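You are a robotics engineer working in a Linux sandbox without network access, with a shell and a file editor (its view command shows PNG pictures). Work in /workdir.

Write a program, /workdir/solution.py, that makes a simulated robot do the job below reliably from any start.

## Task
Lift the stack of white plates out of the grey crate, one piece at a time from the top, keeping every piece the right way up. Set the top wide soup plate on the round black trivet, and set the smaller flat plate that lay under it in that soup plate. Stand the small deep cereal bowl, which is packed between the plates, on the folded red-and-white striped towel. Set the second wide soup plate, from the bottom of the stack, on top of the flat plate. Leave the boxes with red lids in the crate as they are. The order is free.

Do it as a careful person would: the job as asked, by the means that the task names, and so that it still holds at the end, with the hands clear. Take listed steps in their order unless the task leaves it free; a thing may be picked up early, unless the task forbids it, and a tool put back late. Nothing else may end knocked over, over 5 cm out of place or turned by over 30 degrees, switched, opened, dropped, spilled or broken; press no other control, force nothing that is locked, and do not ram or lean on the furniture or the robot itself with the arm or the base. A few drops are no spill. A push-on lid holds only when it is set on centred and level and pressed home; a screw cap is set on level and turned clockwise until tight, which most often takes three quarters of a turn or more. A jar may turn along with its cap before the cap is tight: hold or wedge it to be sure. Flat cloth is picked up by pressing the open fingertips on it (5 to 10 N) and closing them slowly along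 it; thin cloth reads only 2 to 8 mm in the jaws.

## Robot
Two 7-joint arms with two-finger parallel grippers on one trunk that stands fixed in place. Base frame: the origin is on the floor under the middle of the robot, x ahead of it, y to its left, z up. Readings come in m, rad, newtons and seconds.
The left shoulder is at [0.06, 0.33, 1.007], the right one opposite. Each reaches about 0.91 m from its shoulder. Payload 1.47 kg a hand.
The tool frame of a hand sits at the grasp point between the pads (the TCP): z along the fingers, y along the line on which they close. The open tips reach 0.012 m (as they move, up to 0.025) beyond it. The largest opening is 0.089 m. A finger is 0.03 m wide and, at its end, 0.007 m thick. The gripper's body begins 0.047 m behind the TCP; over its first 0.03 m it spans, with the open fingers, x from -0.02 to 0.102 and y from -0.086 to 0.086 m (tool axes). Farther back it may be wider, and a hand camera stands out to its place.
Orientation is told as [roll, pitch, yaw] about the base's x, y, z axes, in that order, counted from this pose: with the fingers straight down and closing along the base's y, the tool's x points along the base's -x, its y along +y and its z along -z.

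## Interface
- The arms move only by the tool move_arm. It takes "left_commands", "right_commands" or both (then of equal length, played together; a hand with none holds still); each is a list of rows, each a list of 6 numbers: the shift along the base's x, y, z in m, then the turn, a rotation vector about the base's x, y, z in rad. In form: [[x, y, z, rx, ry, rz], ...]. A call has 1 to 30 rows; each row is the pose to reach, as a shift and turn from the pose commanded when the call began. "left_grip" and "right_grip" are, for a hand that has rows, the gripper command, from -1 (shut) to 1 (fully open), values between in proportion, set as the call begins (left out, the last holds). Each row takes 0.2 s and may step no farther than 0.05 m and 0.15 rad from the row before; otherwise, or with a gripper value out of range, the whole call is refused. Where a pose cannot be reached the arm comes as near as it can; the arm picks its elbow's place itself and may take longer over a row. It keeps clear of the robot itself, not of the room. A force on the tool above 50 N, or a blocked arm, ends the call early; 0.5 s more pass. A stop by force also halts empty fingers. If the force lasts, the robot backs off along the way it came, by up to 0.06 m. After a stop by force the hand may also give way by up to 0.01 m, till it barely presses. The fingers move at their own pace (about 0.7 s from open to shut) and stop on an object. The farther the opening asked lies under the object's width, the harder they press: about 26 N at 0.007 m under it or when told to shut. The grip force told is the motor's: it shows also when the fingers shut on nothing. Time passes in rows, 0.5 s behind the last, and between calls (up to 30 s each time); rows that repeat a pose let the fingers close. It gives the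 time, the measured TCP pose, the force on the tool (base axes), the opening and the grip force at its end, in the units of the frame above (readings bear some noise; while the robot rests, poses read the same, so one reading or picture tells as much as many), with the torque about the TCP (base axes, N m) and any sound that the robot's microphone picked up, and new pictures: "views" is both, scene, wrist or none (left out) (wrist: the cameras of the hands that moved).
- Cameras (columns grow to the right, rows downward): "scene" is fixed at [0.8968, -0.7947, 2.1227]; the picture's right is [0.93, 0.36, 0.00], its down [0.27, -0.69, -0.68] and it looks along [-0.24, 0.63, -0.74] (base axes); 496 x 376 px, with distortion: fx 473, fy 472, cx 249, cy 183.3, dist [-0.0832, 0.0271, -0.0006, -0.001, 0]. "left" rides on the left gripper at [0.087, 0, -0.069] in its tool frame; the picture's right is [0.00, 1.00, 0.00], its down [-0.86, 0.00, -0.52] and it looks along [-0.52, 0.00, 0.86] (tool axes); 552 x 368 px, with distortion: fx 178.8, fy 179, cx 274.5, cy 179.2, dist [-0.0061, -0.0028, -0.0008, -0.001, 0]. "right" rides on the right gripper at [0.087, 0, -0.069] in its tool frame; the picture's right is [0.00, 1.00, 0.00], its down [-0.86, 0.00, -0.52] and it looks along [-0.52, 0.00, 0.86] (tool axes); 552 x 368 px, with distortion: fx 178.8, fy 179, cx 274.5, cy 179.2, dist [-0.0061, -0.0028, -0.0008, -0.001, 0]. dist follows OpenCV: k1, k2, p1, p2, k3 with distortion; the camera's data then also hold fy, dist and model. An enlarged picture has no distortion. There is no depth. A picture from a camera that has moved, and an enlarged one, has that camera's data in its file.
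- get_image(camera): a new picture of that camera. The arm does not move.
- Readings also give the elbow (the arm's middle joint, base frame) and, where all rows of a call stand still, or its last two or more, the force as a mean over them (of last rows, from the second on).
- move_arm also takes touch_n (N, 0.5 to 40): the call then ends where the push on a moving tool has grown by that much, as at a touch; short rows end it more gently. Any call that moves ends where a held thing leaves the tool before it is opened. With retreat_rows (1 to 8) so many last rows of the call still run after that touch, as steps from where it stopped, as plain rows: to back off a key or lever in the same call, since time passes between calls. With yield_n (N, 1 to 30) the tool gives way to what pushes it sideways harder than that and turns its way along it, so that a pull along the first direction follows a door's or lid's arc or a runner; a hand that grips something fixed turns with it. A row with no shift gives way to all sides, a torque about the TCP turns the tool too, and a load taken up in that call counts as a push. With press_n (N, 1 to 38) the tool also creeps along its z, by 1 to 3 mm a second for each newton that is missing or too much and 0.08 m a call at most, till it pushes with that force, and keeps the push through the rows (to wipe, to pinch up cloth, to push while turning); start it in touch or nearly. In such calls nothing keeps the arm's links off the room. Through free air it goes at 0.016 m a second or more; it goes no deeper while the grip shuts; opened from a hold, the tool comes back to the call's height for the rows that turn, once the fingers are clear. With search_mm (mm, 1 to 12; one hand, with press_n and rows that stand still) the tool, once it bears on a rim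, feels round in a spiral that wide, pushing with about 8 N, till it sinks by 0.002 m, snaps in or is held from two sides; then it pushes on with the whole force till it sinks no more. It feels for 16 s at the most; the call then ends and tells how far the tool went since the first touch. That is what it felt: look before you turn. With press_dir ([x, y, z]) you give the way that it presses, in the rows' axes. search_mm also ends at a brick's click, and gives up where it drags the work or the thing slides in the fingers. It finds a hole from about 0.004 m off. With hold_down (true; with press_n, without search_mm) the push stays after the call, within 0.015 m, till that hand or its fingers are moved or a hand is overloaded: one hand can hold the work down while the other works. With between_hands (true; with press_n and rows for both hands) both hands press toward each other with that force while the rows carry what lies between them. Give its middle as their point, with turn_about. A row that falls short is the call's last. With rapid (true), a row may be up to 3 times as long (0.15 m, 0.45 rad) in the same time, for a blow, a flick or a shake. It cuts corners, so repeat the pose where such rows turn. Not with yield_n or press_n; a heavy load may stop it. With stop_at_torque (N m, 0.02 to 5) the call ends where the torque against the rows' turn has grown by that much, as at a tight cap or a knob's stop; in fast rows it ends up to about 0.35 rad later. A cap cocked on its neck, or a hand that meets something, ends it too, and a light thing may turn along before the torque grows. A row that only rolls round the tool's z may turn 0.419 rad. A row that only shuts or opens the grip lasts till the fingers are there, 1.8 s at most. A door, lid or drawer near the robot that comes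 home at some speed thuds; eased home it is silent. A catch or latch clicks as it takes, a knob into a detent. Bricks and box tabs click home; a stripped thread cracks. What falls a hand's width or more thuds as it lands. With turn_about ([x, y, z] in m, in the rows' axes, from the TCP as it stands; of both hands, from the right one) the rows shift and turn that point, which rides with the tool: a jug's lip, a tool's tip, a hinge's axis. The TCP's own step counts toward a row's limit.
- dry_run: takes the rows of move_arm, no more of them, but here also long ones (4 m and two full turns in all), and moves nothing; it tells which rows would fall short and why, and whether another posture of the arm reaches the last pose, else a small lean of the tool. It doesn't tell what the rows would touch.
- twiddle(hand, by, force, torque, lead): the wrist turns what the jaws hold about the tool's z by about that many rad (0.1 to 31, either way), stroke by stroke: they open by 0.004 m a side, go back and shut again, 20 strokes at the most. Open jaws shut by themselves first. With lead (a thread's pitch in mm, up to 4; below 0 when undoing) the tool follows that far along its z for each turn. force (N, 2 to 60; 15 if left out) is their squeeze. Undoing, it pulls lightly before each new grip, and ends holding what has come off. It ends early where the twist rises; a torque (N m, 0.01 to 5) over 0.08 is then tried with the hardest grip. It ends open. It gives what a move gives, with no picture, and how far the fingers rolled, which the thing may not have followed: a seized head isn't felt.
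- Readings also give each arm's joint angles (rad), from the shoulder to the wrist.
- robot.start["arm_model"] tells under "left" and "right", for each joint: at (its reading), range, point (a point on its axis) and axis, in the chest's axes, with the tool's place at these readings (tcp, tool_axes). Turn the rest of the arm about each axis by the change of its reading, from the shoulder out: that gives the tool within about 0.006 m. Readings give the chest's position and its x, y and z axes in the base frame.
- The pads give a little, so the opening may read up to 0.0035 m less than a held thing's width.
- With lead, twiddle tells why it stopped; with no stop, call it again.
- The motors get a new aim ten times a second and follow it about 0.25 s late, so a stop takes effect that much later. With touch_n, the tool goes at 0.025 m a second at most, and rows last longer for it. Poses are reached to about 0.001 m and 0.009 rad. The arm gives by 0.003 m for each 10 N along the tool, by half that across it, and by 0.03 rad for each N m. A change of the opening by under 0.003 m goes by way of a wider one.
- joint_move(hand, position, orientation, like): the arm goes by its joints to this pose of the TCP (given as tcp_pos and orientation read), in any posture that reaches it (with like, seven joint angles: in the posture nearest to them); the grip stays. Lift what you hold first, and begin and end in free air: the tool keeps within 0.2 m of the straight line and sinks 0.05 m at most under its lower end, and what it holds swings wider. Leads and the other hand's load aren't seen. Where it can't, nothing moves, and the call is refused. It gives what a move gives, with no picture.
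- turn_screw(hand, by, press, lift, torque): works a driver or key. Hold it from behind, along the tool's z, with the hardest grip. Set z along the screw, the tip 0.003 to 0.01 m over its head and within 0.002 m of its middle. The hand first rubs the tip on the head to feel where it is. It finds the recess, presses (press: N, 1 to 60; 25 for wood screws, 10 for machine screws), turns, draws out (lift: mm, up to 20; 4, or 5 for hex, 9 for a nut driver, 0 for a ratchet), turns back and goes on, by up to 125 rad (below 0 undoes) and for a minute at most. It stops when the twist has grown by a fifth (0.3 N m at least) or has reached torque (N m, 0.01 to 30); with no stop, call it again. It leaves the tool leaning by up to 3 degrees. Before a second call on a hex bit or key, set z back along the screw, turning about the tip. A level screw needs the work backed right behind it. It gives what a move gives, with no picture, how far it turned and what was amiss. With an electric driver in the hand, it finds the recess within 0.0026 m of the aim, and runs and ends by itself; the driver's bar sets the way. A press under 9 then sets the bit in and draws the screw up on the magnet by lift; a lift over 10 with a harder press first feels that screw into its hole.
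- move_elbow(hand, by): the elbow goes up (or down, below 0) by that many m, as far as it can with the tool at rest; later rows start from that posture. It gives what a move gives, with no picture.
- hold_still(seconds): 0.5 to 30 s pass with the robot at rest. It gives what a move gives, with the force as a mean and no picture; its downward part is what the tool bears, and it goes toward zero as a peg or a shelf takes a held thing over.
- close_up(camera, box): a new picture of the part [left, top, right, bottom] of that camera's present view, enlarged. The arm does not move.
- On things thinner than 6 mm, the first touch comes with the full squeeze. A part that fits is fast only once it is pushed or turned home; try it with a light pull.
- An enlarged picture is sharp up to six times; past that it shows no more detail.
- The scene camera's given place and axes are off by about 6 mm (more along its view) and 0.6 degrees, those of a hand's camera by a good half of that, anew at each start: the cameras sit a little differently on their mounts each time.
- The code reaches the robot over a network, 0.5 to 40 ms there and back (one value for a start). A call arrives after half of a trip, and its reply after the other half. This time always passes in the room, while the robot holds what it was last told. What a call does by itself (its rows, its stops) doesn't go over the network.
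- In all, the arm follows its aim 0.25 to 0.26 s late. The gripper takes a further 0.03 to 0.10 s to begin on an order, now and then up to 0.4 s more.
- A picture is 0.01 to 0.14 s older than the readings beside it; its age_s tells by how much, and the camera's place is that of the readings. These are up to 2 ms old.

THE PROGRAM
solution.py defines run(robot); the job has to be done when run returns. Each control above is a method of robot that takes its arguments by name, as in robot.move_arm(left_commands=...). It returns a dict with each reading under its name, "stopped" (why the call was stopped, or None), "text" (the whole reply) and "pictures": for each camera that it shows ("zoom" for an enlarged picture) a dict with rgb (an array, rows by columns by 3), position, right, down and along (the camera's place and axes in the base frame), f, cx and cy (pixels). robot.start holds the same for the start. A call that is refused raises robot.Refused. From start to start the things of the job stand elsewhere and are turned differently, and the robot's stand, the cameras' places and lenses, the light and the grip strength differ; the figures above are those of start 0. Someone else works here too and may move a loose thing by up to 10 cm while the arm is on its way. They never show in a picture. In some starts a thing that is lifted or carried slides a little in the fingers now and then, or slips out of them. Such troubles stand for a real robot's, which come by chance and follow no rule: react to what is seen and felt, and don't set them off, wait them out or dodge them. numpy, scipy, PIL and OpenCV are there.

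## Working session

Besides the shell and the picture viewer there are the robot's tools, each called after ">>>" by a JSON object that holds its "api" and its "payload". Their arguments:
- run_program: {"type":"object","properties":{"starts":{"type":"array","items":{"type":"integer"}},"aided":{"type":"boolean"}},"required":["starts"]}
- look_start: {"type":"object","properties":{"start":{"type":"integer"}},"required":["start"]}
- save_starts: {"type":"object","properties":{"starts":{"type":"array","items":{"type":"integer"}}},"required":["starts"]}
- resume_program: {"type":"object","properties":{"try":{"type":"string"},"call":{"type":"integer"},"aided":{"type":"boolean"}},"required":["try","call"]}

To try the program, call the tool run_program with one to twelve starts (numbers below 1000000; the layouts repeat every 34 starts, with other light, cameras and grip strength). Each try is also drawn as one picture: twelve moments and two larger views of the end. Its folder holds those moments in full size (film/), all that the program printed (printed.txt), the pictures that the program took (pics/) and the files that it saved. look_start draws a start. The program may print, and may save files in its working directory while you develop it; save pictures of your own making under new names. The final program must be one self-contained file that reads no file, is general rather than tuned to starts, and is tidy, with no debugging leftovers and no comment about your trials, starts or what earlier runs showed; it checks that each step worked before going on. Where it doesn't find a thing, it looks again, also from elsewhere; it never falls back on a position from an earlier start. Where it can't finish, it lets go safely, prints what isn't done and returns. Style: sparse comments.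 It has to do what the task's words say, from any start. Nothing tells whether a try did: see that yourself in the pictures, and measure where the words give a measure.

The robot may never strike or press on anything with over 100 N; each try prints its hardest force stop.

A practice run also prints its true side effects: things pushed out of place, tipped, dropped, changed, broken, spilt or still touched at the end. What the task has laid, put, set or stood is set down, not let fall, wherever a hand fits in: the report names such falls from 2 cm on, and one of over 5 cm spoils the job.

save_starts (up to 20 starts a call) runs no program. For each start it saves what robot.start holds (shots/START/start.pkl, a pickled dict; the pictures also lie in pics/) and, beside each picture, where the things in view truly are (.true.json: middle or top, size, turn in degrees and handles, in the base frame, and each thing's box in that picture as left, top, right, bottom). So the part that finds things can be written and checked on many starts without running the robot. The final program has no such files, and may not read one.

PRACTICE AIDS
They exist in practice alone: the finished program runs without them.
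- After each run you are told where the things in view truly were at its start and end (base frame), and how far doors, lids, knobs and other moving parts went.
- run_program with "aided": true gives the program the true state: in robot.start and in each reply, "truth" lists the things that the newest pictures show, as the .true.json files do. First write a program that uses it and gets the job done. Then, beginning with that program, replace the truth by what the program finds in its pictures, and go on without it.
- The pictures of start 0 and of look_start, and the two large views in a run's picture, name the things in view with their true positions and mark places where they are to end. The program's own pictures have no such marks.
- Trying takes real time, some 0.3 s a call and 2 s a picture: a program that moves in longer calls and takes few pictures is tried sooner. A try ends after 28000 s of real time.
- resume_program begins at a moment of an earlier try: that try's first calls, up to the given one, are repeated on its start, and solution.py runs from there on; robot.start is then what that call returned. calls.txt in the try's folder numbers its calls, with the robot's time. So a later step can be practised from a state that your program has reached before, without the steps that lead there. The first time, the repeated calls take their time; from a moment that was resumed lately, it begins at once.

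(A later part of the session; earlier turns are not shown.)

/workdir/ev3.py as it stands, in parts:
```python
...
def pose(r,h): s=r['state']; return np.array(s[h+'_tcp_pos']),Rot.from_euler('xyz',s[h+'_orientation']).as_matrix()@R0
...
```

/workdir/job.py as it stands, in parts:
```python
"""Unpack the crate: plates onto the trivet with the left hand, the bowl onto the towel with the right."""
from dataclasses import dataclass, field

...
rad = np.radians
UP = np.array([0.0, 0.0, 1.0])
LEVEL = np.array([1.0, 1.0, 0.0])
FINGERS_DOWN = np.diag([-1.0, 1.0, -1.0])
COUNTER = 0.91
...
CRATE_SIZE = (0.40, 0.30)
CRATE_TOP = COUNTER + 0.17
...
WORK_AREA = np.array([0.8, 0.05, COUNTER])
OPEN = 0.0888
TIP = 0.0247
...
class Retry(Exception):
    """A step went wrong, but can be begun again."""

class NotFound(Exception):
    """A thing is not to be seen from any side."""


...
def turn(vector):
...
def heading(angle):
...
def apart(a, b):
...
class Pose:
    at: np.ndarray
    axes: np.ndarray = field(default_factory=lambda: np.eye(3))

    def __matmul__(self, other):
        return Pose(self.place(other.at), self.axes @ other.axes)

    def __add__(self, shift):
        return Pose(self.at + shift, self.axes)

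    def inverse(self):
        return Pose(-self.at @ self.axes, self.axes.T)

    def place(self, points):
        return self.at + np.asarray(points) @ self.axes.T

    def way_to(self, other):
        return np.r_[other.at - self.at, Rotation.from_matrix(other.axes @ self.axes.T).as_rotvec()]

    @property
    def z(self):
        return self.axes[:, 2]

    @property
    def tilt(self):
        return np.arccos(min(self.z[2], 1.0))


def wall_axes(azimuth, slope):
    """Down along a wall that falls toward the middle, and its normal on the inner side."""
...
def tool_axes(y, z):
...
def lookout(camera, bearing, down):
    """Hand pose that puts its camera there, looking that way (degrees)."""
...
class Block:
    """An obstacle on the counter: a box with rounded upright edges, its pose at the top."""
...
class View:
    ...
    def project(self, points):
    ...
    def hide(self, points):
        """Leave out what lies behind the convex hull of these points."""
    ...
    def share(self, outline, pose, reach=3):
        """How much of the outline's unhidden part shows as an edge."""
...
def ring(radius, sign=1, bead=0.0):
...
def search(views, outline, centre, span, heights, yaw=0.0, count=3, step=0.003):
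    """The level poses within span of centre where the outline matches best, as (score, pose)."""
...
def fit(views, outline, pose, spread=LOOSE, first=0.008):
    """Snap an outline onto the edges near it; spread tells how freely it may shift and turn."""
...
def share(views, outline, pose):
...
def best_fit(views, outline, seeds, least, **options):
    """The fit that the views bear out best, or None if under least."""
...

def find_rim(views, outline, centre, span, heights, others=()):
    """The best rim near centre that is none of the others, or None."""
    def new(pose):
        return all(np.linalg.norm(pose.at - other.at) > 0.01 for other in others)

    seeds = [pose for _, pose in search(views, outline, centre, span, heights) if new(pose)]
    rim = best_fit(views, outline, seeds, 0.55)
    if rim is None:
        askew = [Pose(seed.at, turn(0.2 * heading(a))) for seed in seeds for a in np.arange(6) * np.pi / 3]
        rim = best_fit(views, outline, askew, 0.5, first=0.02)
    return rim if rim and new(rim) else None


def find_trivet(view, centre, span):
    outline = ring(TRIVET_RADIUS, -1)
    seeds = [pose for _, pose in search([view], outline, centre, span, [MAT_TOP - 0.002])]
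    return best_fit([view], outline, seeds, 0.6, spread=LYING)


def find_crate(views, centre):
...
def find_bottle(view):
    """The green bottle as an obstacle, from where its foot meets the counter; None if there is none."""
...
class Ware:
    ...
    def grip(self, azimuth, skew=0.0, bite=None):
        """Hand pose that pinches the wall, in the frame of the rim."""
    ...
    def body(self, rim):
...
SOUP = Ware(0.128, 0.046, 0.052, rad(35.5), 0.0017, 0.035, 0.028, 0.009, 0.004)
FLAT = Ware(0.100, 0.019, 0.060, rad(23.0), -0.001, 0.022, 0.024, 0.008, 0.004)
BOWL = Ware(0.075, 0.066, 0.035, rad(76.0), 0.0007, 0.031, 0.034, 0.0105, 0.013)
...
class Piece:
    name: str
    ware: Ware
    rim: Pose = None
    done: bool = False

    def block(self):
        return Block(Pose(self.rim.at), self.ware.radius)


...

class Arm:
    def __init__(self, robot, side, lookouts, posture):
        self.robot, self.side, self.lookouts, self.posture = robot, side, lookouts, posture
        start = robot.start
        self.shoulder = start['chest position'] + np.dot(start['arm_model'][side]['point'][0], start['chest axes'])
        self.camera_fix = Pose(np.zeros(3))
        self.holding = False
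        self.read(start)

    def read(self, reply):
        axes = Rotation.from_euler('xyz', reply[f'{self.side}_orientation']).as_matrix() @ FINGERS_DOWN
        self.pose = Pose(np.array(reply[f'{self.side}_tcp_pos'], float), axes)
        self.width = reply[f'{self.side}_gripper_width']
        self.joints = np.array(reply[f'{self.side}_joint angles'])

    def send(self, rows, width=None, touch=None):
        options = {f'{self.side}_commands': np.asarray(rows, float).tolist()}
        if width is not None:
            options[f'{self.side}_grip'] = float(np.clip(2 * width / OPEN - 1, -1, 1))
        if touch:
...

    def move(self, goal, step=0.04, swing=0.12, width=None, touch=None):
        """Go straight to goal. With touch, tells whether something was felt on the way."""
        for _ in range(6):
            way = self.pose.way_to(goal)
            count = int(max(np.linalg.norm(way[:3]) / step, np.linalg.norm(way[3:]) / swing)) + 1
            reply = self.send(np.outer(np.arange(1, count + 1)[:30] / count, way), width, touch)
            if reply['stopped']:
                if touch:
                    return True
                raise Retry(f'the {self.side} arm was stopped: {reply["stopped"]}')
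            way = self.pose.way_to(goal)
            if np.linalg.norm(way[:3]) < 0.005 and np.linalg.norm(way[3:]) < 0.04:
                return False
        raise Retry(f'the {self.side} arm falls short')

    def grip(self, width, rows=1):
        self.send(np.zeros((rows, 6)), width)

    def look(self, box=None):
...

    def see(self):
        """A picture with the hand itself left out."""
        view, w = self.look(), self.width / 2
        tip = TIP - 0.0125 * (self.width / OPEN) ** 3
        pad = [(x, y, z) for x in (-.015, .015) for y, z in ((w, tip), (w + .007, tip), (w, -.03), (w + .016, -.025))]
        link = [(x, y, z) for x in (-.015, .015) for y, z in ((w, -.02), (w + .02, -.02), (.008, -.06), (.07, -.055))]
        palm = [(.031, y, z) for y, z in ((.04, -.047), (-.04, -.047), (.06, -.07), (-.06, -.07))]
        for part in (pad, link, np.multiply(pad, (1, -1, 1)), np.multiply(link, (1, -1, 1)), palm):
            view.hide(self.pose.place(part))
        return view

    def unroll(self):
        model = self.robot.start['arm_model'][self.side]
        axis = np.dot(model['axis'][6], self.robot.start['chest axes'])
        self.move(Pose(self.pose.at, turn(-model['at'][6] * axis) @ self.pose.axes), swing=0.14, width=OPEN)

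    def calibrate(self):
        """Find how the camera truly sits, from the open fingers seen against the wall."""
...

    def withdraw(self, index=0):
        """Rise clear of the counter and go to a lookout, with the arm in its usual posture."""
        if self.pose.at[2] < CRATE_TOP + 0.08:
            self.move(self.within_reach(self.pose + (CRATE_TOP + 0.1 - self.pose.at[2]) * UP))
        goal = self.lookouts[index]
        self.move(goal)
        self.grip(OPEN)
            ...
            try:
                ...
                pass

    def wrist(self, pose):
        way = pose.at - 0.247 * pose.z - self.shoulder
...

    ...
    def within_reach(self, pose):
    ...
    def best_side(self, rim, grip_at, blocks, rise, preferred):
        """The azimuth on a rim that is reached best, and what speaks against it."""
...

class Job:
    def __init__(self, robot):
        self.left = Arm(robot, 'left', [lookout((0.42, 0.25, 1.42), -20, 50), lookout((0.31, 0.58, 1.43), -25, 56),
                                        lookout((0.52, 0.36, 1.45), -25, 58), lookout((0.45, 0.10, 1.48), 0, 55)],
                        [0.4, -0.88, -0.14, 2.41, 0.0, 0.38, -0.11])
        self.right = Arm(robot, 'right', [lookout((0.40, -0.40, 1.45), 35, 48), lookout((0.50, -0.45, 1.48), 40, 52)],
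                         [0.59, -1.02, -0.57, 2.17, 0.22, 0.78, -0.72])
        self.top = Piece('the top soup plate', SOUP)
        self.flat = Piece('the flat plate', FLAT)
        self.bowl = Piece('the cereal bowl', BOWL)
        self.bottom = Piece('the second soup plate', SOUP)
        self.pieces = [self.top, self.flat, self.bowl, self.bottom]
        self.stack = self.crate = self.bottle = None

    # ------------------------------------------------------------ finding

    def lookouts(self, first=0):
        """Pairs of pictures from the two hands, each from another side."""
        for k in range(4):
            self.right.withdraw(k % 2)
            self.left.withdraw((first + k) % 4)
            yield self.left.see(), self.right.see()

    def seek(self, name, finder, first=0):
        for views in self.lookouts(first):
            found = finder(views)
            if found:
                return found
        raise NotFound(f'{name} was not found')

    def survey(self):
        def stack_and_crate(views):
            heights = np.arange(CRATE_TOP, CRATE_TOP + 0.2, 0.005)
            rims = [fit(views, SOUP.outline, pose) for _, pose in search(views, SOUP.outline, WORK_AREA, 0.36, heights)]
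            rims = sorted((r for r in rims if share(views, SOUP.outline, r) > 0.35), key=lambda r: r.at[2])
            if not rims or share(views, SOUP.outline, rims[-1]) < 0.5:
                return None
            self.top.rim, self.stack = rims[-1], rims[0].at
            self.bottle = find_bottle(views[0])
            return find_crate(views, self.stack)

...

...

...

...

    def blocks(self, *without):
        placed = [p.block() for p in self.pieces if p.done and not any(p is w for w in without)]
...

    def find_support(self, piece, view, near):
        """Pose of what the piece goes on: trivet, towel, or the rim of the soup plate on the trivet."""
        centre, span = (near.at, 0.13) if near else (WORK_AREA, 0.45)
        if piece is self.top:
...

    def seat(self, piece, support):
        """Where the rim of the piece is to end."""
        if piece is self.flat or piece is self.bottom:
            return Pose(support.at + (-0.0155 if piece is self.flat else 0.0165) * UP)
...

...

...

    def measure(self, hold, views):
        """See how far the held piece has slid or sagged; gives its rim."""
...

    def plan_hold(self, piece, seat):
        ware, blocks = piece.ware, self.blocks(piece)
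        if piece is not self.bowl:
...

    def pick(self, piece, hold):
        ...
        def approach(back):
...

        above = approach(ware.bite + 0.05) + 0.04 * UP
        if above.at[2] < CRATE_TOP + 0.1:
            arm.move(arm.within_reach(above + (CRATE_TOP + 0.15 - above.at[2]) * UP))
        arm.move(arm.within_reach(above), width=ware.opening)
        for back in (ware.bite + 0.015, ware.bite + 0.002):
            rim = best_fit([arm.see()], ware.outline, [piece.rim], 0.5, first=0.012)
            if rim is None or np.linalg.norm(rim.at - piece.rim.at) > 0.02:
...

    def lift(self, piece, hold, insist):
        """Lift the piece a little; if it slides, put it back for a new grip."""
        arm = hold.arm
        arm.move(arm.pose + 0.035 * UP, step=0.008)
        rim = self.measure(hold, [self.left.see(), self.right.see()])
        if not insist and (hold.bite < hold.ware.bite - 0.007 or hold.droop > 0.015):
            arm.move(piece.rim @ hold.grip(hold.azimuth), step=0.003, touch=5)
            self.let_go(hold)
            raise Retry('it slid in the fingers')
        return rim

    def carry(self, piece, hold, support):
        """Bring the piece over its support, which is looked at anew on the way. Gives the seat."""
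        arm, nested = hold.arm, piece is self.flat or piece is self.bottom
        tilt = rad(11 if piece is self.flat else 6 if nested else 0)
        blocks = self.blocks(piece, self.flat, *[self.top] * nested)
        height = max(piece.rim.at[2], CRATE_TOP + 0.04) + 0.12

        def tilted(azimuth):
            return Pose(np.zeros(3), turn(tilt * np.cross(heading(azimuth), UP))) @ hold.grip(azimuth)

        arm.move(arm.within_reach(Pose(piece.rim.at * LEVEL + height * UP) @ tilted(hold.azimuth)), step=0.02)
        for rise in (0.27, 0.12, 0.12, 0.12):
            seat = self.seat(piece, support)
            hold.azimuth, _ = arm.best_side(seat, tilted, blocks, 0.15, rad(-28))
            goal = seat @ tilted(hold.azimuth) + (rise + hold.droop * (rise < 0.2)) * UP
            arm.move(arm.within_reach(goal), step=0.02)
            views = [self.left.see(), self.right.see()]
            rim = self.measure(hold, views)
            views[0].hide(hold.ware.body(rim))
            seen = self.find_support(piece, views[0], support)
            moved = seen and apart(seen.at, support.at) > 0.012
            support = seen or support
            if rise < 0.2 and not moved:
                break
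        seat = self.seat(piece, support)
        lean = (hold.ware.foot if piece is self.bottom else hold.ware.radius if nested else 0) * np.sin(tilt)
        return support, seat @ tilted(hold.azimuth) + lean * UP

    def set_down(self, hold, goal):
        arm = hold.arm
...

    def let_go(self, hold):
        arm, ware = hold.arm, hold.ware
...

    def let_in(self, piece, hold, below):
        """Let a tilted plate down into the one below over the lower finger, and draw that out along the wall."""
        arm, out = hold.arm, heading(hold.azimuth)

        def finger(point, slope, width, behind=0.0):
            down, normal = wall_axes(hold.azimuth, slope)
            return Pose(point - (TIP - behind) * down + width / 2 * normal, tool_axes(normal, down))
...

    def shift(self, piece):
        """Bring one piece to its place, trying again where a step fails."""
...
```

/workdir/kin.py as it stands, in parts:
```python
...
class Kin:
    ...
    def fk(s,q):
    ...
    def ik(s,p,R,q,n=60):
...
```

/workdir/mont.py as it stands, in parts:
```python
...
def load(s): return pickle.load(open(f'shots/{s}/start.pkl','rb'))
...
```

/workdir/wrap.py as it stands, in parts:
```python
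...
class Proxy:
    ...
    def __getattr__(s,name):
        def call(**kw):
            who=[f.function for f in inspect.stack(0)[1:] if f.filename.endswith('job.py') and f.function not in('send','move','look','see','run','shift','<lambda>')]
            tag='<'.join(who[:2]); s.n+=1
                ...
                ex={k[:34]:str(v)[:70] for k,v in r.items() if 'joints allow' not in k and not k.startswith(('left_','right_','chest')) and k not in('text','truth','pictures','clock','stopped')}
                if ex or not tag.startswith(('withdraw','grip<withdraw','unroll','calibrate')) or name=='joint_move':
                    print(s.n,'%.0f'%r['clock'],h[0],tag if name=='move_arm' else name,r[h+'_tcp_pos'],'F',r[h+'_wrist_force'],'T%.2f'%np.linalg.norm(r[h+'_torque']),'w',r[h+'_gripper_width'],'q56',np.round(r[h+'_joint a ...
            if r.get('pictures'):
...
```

```bash
cd /workdir; cat > /tmp/ik.py <<'E'
import sys; sys.path.insert(0,'/workdir')
import pickle,numpy as np
from kin import Kin
from job import *
np.set_printoptions(precision=2,suppress=True,linewidth=200)
st=pickle.load(open('/workdir/shots/0/start.pkl','rb'))
L,R=Kin(st,'left'),Kin(st,'right')
print(L.lo,L.hi)
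def rolled(at,bearing,slope):
    z,y=wall_axes(rad(bearing+180),rad(slope)); return Pose(np.array(at),tool_axes(y,z))
def path(K,q0,q1):
    P=np.array([K.fk(q0+(q1-q0)*t)[0] for t in np.linspace(0,1,11)]); print(P.T)
p=rolled((.70,.20,1.33),-20,33); q,e=L.ik(p.at,p.axes,[0.16,0.14,0,1.32,0.25,0.71,1.27]); print('L ready',q,e); qr=q
for lk in [lookout((0.42, 0.25, 1.42), -20, 50), lookout((0.31, 0.58, 1.43), -25, 56),lookout((0.52, 0.36, 1.45), -25, 58), lookout((0.45, 0.10, 1.48), 0, 55)]:
    q,e=L.ik(lk.at,lk.axes,[0.4, -0.88, -0.14, 2.41, 0.0, 0.38, -0.11],200); print('L',lk.at,q,e); path(L,q,qr)
for c in (0.66,0.68,0.70):
  p=lookout((c,-.22,1.42),15,85); q,e=R.ik(p.at,p.axes,[0.16,0.05,-0.01,1.23,0.07,1.23,-0.11]); print('R ready',p.at,q,e); qr=q
for lk in [lookout((0.40, -0.40, 1.45), 35, 48), lookout((0.50, -0.45, 1.48), 40, 52)]:
    q,e=R.ik(lk.at,lk.axes,[0.59, -1.02, -0.57, 2.17, 0.22, 0.78, -0.72],200); print('R',lk.at,q,e); path(R,q,qr)
E
python3 /tmp/ik.py
```

```text
[-3.05 -2.02 -3.05 -0.05 -3.05 -1.66 -3.05] [3.05 2.06 3.05 3.16 3.05 3.11 3.05]
L ready [ 0.16  0.07 -0.    1.42  0.25  0.69  1.28] 6.605108768722695e-06
L [0.45 0.24 1.32] [ 0.4  -0.89 -0.14  2.41 -0.    0.38 -0.11] 1.9910705338234536e-05
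[[0.45 0.48 0.5  0.52 0.55 0.57 0.6  0.62 0.65 0.67 0.7 ]
 [0.24 0.24 0.23 0.23 0.22 0.22 0.21 0.21 0.21 0.2  0.2 ]
 [1.32 1.33 1.34 1.35 1.35 1.35 1.36 1.35 1.35 1.34 1.33]]
L [0.33 0.57 1.32] [ 0.54 -1.21 -0.75  1.91 -0.13  1.23 -0.66] 4.676611570690761e-06
[[0.33 0.35 0.38 0.41 0.44 0.49 0.53 0.57 0.62 0.66 0.7 ]
 [0.57 0.55 0.51 0.48 0.44 0.39 0.35 0.31 0.27 0.23 0.2 ]
 [1.32 1.36 1.4  1.42 1.44 1.44 1.44 1.42 1.4  1.37 1.33]]
L [0.54 0.35 1.34] [ 0.7  -0.64 -0.6   1.96  0.07  0.69 -0.47] 6.952354636686273e-05
[[0.54 0.55 0.56 0.57 0.59 0.6  0.62 0.64 0.66 0.68 0.7 ]
 [0.35 0.34 0.32 0.3  0.29 0.27 0.25 0.24 0.22 0.21 0.2 ]
 [1.34 1.36 1.37 1.37 1.38 1.38 1.37 1.37 1.36 1.34 1.33]]
L [0.48 0.1  1.37] [-0.2  -0.62  0.58  1.89 -0.18  0.72  0.55] 3.510518143741658e-05
[[0.48 0.5  0.51 0.54 0.56 0.58 0.61 0.63 0.65 0.68 0.7 ]
 [0.1  0.11 0.12 0.13 0.15 0.16 0.17 0.18 0.19 0.19 0.2 ]
 [1.37 1.38 1.39 1.39 1.39 1.38 1.38 1.37 1.36 1.34 1.33]]
R ready [ 0.63 -0.23  1.31] [ 0.16  0.05 -0.01  1.23  0.07  1.23 -0.11] 9.742391354757025e-06
R ready [ 0.65 -0.23  1.31] [ 0.16  0.13 -0.01  1.13  0.07  1.26 -0.12] 2.4409907312530598e-05
R ready [ 0.67 -0.23  1.31] [ 0.15  0.23 -0.02  1.01  0.08  1.29 -0.12] 0.00017849625619194528
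R [ 0.43 -0.38  1.35] [ 0.59 -1.02 -0.56  2.18  0.22  0.77 -0.72] 2.5569608426236678e-05
[[ 0.43  0.45  0.46  0.48  0.51  0.53  0.56  0.59  0.62  0.64  0.67]
 [-0.38 -0.37 -0.36 -0.34 -0.32 -0.3  -0.28 -0.26 -0.25 -0.23 -0.23]
 [ 1.35  1.37  1.38  1.4   1.4   1.4   1.39  1.38  1.36  1.34  1.31]]
R [ 0.53 -0.43  1.37] [ 0.95 -0.72 -0.92  1.69  0.25  0.99 -0.86] 4.62641650001325e-05
[[ 0.53  0.52  0.52  0.53  0.54  0.56  0.58  0.6   0.62  0.65  0.67]
 [-0.43 -0.41 -0.38 -0.35 -0.32 -0.3  -0.27 -0.25 -0.24 -0.23 -0.23]
 [ 1.37  1.4   1.42  1.43  1.43  1.43  1.41  1.39  1.37  1.34  1.31]]
```

```bash
cd /workdir; cp job.py /tmp/job_v1.py; python3 - <<'E'
s=open('job.py').read()
def rep(a,b,n=1):
    global s
    assert s.count(a)==n,(a,s.count(a))
    s=s.replace(a,b)
def between(a,b,new):
    global s
    i=s.index(a); j=s.index(b,i)
    s=s[:i]+new+s[j:]

rep('''class NotFound(Exception):
    """A thing is not to be seen from any side."""
''','''class GiveUp(Exception):
    """The job cannot be finished."""
''')
rep('''    @property
    def z(self):''','''    def distance(self, other):
        way = self.way_to(other)
        return max(np.linalg.norm(way[:3]), np.linalg.norm(way[3:]) / 8)

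    @property
    def z(self):''')
between('def find_rim(','def find_trivet','''def find_rim(views, outline, centre, span, heights, others=()):
    """The best rim near centre, at about these heights, that is none of the others; or None."""
    def plausible(pose):
        return (min(heights) - 0.015 < pose.at[2] < max(heights) + 0.015
                and all(np.linalg.norm(pose.at - other.at) > 0.01 for other in others))

    seeds = [pose for _, pose in search(views, outline, centre, span, heights) if plausible(pose)]
    rim = best_fit(views, outline, seeds, 0.55)
    if rim is None:
        askew = [Pose(seed.at, turn(0.2 * heading(a))) for seed in seeds for a in np.arange(6) * np.pi / 3]
        rim = best_fit(views, outline, askew, 0.5, first=0.02)
    return rim if rim and plausible(rim) else None


''')
between('class Arm:','    def read(','''class Arm:
    def __init__(self, robot, side, lookouts, folded, ready, stretched):
        """folded and stretched are the arm's postures at its lookouts and at its ready pose."""
        self.robot, self.side = robot, side
        self.lookouts, self.folded, self.ready, self.stretched = lookouts, folded, ready, stretched
        start = robot.start
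        self.shoulder = start['chest position'] + np.dot(start['arm_model'][side]['point'][0], start['chest axes'])
        self.camera_fix = Pose(np.zeros(3))
        self.holding = self.at_work = False
        self.read(start)

''')
rep('''        self.joints = np.array(reply[f'{self.side}_joint angles'])
''','')
between('    def move(self, goal','    def grip(self, width','''    def move(self, goal, step=0.04, swing=0.12, width=None, touch=None, slack=0.005):
        """Go straight to goal, or to within slack of it. With touch, tells whether something was felt."""
        while True:
            way, before = self.pose.way_to(goal), self.pose.distance(goal)
            count = int(max(np.linalg.norm(way[:3]) / step, np.linalg.norm(way[3:]) / swing)) + 1
            reply = self.send(np.outer(np.arange(1, count + 1)[:30] / count, way), width, touch)
            if reply['stopped']:
                if touch:
                    return True
                raise Retry(f'the {self.side} arm was stopped: {reply["stopped"]}')
            left = self.pose.distance(goal)
            if left < slack:
                return False
            if left > before - 0.002:
                raise Retry(f'the {self.side} arm falls short')

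    def swing(self, goal, posture):
        """Go by the joints, so as to end in a known posture."""
        angles = Rotation.from_matrix(goal.axes @ FINGERS_DOWN).as_euler('xyz')
        try:
            self.read(self.robot.joint_move(hand=self.side, position=goal.at.tolist(),
                                            orientation=angles.tolist(), like=posture))
        except self.robot.Refused:
            self.move(goal, slack=0.08)

''')
between('    def see(self):','        tip = TIP','''    def see(self, box=None):
        """A picture with the hand itself left out."""
        view, w = self.look(box), self.width / 2
''')
rep('''    def unroll(self):''','''    def see_close(self, centre, span):
        """An enlarged picture of the counter round centre."""
        view = self.look()
        uv = view.project(centre + ring(span).points)
        low = np.clip(uv.min(0), 0, np.subtract(view.free.shape[::-1], 100))
        high = np.clip(uv.max(0), low + 100, view.free.shape[::-1])
        return self.see(np.r_[low, high].astype(int).tolist())

    def unroll(self):''')
between('    def withdraw(','    def wrist(','''    def rise(self, height):
        if self.pose.at[2] < height:
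            self.move(self.within_reach(self.pose + (height - self.pose.at[2]) * UP), slack=0.04)

    def advance(self):
        if not self.at_work:
            self.swing(self.ready, self.stretched)
            self.at_work = True

    def withdraw(self, index=0):
        """Rise clear of the counter and go to a lookout."""
        if self.at_work:
            self.rise(self.ready.at[2] - 0.04)
            self.move(self.ready, slack=0.06)
            self.at_work = False
        if self.pose.distance(self.lookouts[index]) > 0.01:
            self.swing(self.lookouts[index], self.folded)
        if self.width < OPEN - 0.003:
            self.grip(OPEN)

''')
between('class Job:','    def blocks(','''class Job:
    def __init__(self, robot):
        self.left = Arm(robot, 'left',
                        [lookout((0.42, 0.25, 1.42), -20, 50), lookout((0.31, 0.58, 1.43), -25, 56),
                         lookout((0.52, 0.36, 1.45), -25, 58), lookout((0.45, 0.10, 1.48), 0, 55)],
                        [0.4, -0.9, -0.15, 2.4, 0.0, 0.4, -0.1],
                        Pose(np.array([0.74, 0.2, 1.3]), tool_axes(*wall_axes(rad(160), rad(33))[::-1])),
                        [0.15, 0.25, 0.0, 1.3, 0.25, 0.7, 1.3])
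        self.right = Arm(robot, 'right',
                         [lookout((0.40, -0.40, 1.45), 35, 48), lookout((0.50, -0.45, 1.48), 40, 52)],
                         [0.6, -1.0, -0.55, 2.2, 0.2, 0.8, -0.7],
                         lookout((0.70, -0.22, 1.42), 15, 85),
                         [0.15, 0.25, 0.0, 1.0, 0.1, 1.3, -0.1])
        self.top = Piece('the top soup plate', SOUP)
        self.flat = Piece('the flat plate', FLAT)
        self.bowl = Piece('the cereal bowl', BOWL)
        self.bottom = Piece('the second soup plate', SOUP)
        self.pieces = [self.top, self.flat, self.bowl, self.bottom]
        self.stack = self.crate = self.bottle = None

    # ------------------------------------------------------------ finding

    def lookouts(self):
        """Pairs of pictures from the two hands, each pair from another side."""
        for left, right in ((0, 0), (2, 1), (3, 0), (1, 1)):
            self.right.withdraw(right)
            self.left.withdraw(left)
            yield self.left.see(), self.right.see()

    def survey(self):
        heights = np.arange(CRATE_TOP, CRATE_TOP + 0.2, 0.005)
        for views in self.lookouts():
            rims = [fit(views, SOUP.outline, pose) for _, pose in search(views, SOUP.outline, WORK_AREA, 0.36, heights)]
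            rims = sorted((r for r in rims if share(views, SOUP.outline, r) > 0.35), key=lambda r: r.at[2])
            crate = rims and share(views, SOUP.outline, rims[-1]) > 0.5 and find_crate(views, rims[0].at)
            if crate:
                self.top.rim, self.stack = rims[-1], rims[0].at * LEVEL + rims[-1].at[2] * UP
                self.crate = Block(crate, 0.0, np.divide(CRATE_SIZE, 2))
                self.bottle = find_bottle(views[0])
                return
        raise GiveUp('the stack in its crate was not found')

    def find_piece(self, piece, views):
        """Look for a piece where it was last, then in the stack, then all over the counter."""
        others = [p.rim for p in self.pieces if p is not piece and p.ware is piece.ware and p.done]
        low = np.arange(0, 0.055, 0.005) + COUNTER + piece.ware.height
        high = np.arange(CRATE_TOP, self.stack[2] + 0.02, 0.005)
        tries = [(views, self.stack, 0.12, high), (views[:1], WORK_AREA, 0.45, low), (views[1:], WORK_AREA, 0.45, low)]
        if piece.rim and piece.rim.at[2] < CRATE_TOP:
            tries.insert(0, (views[:1], piece.rim.at, 0.12, low))
        elif piece.rim:
            tries.insert(0, (views, piece.rim.at, 0.12, piece.rim.at[2] + np.arange(-0.02, 0.021, 0.005)))
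        for seen_in, centre, span, heights in tries:
            rim = find_rim(seen_in, piece.ware.outline, centre, span, heights, others)
            if rim:
                return rim
        return None

    def locate(self, piece):
        """Find a piece and what it goes on, from as many sides as it takes."""
        rim = support = None
        for views in self.lookouts():
            rim = rim or self.find_piece(piece, views)
            if rim and piece.support and apart(rim.at, piece.support.at) < 0.12:
                support = piece.support
            support = support or self.find_support(piece, views[0], None)
            if rim and support:
                piece.rim, piece.support = rim, support
                return
        raise GiveUp(f'the place for {piece.name} was not found' if rim else f'{piece.name} was not found')

''')
rep('''    rim: Pose = None
    done''','''    rim: Pose = None
    support: Pose = None    # trivet, towel, or the rim of the soup plate on the trivet
    done''')
rep('''        """Pose of what the piece goes on: trivet, towel, or the rim of the soup plate on the trivet."""
''','')
rep('''    def seat(self, piece, support):
        """Where the rim of the piece is to end."""
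''','''    def seat(self, piece):
        """Where the rim of the piece is to end."""
        support = piece.support
''')
rep('''    def plan_hold(self, piece, seat):
        ware, blocks = piece.ware, self.blocks(piece)''','''    def plan_hold(self, piece):
        ware, blocks, seat = piece.ware, self.blocks(piece), self.seat(piece)''')
between("        above = approach(ware.bite + 0.05)","        for back in",'''        above = approach(ware.bite + 0.05) + 0.04 * UP
        arm.advance()
        if above.at[2] < CRATE_TOP + 0.1:
            arm.move(arm.within_reach(above + (CRATE_TOP + 0.15 - above.at[2]) * UP), slack=0.03)
        arm.move(arm.within_reach(above), width=ware.opening, slack=0.02)
''')
between('    def lift(self','    def let_go(','''    def lift(self, piece, hold, insist):
        """Lift the piece a little and see that it stays firm."""
        arm = hold.arm
        arm.move(arm.pose + 0.035 * UP, step=0.008, slack=0.015)
        self.measure(hold, [self.left.see(), self.right.see()])
        if not insist and (hold.bite < hold.ware.bite - 0.007 or hold.droop > 0.015):
            raise Retry('it slid in the fingers')

    def carry(self, piece, hold):
        """Bring the piece over its support, which is looked at anew on the way. Gives the hand's goal."""
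        arm, nested = hold.arm, piece is self.flat or piece is self.bottom
        tilt = rad(11 if piece is self.flat else 6 if nested else 0)
        blocks = self.blocks(piece, self.flat, *[self.top] * nested)
        height = max(piece.rim.at[2], CRATE_TOP + 0.04) + 0.12

        def tilted(azimuth):
            return Pose(np.zeros(3), turn(tilt * np.cross(heading(azimuth), UP))) @ hold.grip(azimuth)

        arm.move(arm.within_reach(Pose(piece.rim.at * LEVEL + height * UP) @ tilted(hold.azimuth)), 0.02, slack=0.04)
        for rise in (0.27, 0.12, 0.12, 0.12):
            seat = self.seat(piece)
            azimuth, _ = arm.best_side(seat, tilted, blocks, 0.15, rad(-28))
            goal = seat @ tilted(azimuth) + (rise + hold.droop * (rise < 0.2)) * UP
            arm.move(arm.within_reach(goal), step=0.02, slack=0.04)
            views = [self.left.see() if arm is self.left else self.left.see_close(seat.at, 0.22), self.right.see()]
            views[0].hide(hold.ware.body(self.measure(hold, views)))
            seen = self.find_support(piece, views[0], piece.support)
            moved = seen and apart(seen.at, piece.support.at) > 0.012
            piece.support = seen or piece.support
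            if rise < 0.2 and not moved:
                break
        lean = (hold.ware.foot if piece is self.bottom else hold.ware.radius if nested else 0) * np.sin(tilt)
        return self.seat(piece) @ tilted(azimuth) + lean * UP, azimuth

    def set_down(self, hold, goal):
        arm = hold.arm
        if arm.pose.at[2] > goal.at[2] + 0.025 + hold.droop:
            arm.move(goal + (0.025 + hold.droop) * UP, step=0.02, slack=0.01)
        for _ in range(5):
            if not arm.move(goal + -0.022 * UP, step=0.003, touch=2.5):
                raise Retry('there is nothing under it')
            if arm.pose.at[2] < goal.at[2] + 0.008:
                return
        if arm.pose.at[2] > goal.at[2] + 0.02:
            raise Retry('it does not go down')

    def put_back(self, piece, hold):
        """Set a held piece down where it was taken from, or failing that on whatever is under it."""
        arm = hold.arm
        goal = piece.rim @ hold.grip(hold.azimuth)
        try:
            if apart(arm.pose.at, goal.at) > 0.03:
                arm.rise(goal.at[2] + 0.1)
                arm.move(arm.within_reach(goal + 0.12 * UP), step=0.02, slack=0.04)
            self.set_down(hold, goal)
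        except Retry:
            if arm.holding:
                arm.move(arm.pose + (COUNTER - arm.pose.at[2]) * UP, step=0.005, touch=4)
        self.let_go(hold)

''')
rep('''    def let_in(self, piece, hold, below):''','''    def let_in(self, piece, hold, azimuth):''')
rep('''        arm, out = hold.arm, heading(hold.azimuth)

        def finger(point, slope, width, behind=0.0):
            down, normal = wall_axes(hold.azimuth, slope)''','''        arm, below, out = hold.arm, piece.support, heading(azimuth)

        def finger(point, slope, width, behind=0.0):
            down, normal = wall_axes(azimuth, slope)''')
i=s.index('    def shift(self')
s=s[:i]+'''    def transfer(self, piece, insist):
        hold = self.plan_hold(piece)
        if piece is self.bowl:
            self.left.withdraw(1)
        self.pick(piece, hold)
        try:
            self.lift(piece, hold, insist)
            goal, azimuth = self.carry(piece, hold)
            self.set_down(hold, goal)
        except (Retry, self.refused):
            if hold.arm.holding:
                self.put_back(piece, hold)
            raise
        piece.rim = self.seat(piece)
        if piece is self.flat or piece is self.bottom:
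            self.let_in(piece, hold, azimuth)
        else:
            self.let_go(hold)

    def shift(self, piece):
        """Bring one piece to its place and see that it sits right, trying again where a step fails."""
        piece.done = False
        for attempt in range(7):
            try:
                self.locate(piece)
                if np.linalg.norm(piece.rim.at - self.seat(piece).at) < 0.025 and piece.rim.tilt < rad(10):
                    piece.done = True
                    return
                self.transfer(piece, insist=attempt >= 3)
            except Retry as error:
                print(f'Trying {piece.name} again: {error}.')
        raise GiveUp(f'{piece.name} could not be brought to its place')

    def run(self):
        try:
            for arm in (self.right, self.left):
                arm.unroll()
                arm.move(arm.lookouts[0], slack=0.05)
                arm.calibrate()
            self.survey()
            for piece in self.pieces + [self.bowl]:
                self.shift(piece)
        except (GiveUp, Retry, self.refused) as error:
            print(f'Stopped: {error}. Not in place:', ', '.join(p.name for p in self.pieces if not p.done))
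            for arm in (self.right, self.left):
                with suppress(Retry, self.refused):
                    if not arm.holding:
                        arm.withdraw()


def run(robot):
    Job(robot).run()
'''
rep('''    def __init__(self, robot):
        self.left''','''    def __init__(self, robot):
        self.refused = robot.Refused
        self.left''')
rep('from dataclasses import','from contextlib import suppress\nfrom dataclasses import')
open('job.py','w').write(s)
w=open('wrap.py').read()
w=w.replace("""'q56',np.round(r[h+'_joint angles'][4:6],1)""","""'q',np.round(np.array(r[h+'_joint angles'])[[0,1,4,5]],1)""")
w=w.replace("""'run','shift','<lambda>')""","""'run','shift','<lambda>','transfer','lookouts','locate')""")
w=w.replace("""if ex or not tag.startswith(('withdraw','grip<withdraw','unroll','calibrate')) or name=='joint_move':""","""if ex or not tag.startswith(('grip<withdraw','unroll','calibrate')):""")
open('wrap.py','w').write(w)
E
python3 -c "import job"
```

```text
(no output)
```

>>> {"api": "run_program", "payload": {"starts": [1,12], "aided": true}}

```text
start 1: the program ran to its end; ended at 232 s after 153 calls; force stops 0; side effects: none; picture: runs/015_start1/film.png
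truly, at the start (base frame, m): striped soup bowl middle [0.709, -0.075, 1.188], turned 0.0 degrees; trivet middle [0.836, 0.253, 0.919], turned -86.0 degrees; side plate middle [0.7, -0.08, 1.168], turned 0.0 degrees; cereal bowl middle [0.7, -0.08, 1.129], turned 0.0 degrees; folded tea towel middle [0.555, 0.272, 0.918], turned -76.0 degrees; striped soup bowl middle [0.7, -0.08, 1.113], turned 0.0 degrees
truly, at the end (base frame, m): striped soup bowl middle [0.837, 0.252, 0.952], turned -22.0 degrees; trivet middle [0.836, 0.253, 0.919], turned -86.0 degrees; side plate middle [0.831, 0.256, 0.949], turned 17.0 degrees; cereal bowl middle [0.556, 0.27, 0.961], turned 28.0 degrees; folded tea towel middle [0.555, 0.272, 0.918], turned -76.0 degrees; striped soup bowl middle [0.837, 0.253, 0.969], turned 36.0 degrees
truly, parts that move: tap spout turns from 0 (shut) to 60 (open) degrees: 0 at the start, 0 to 0 on the way, 0 at the end; top sink unit drawer slides from 0 (shut) to 475 (open) mm: 0 at the start, 0 to 0 on the way, 0 at the end; second sink unit drawer slides from 0 (shut) to 475 (open) mm: 0 at the start, 0 to 0 on the way, 0 at the end

start 12: the program ran to its end; ended at 234 s after 153 calls; force stops 0; side effects: none; picture: runs/015_start12/film.png
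truly, at the start (base frame, m): striped soup bowl middle [0.809, -0.075, 1.188], turned 0.0 degrees; trivet middle [0.931, 0.287, 0.919], turned -103.0 degrees; side plate middle [0.8, -0.08, 1.168], turned 0.0 degrees; cereal bowl middle [0.8, -0.08, 1.129], turned 0.0 degrees; folded tea towel middle [0.68, 0.261, 0.918], turned -2.0 degrees; striped soup bowl middle [0.8, -0.08, 1.113], turned 0.0 degrees
truly, at the end (base frame, m): striped soup bowl middle [0.926, 0.292, 0.952], turned -23.0 degrees; trivet middle [0.931, 0.287, 0.919], turned -103.0 degrees; side plate middle [0.916, 0.296, 0.949], turned 17.0 degrees; cereal bowl middle [0.677, 0.263, 0.961], turned -9.0 degrees; folded tea towel middle [0.68, 0.261, 0.918], turned -2.0 degrees; striped soup bowl middle [0.924, 0.292, 0.969], turned 33.0 degrees
truly, parts that move: top sink unit drawer slides from 0 (shut) to 475 (open) mm: 0 at the start, 0 to 0 on the way, 0 at the end; second sink unit drawer slides from 0 (shut) to 475 (open) mm: 0 at the start, 0 to 0 on the way, 0 at the end
```

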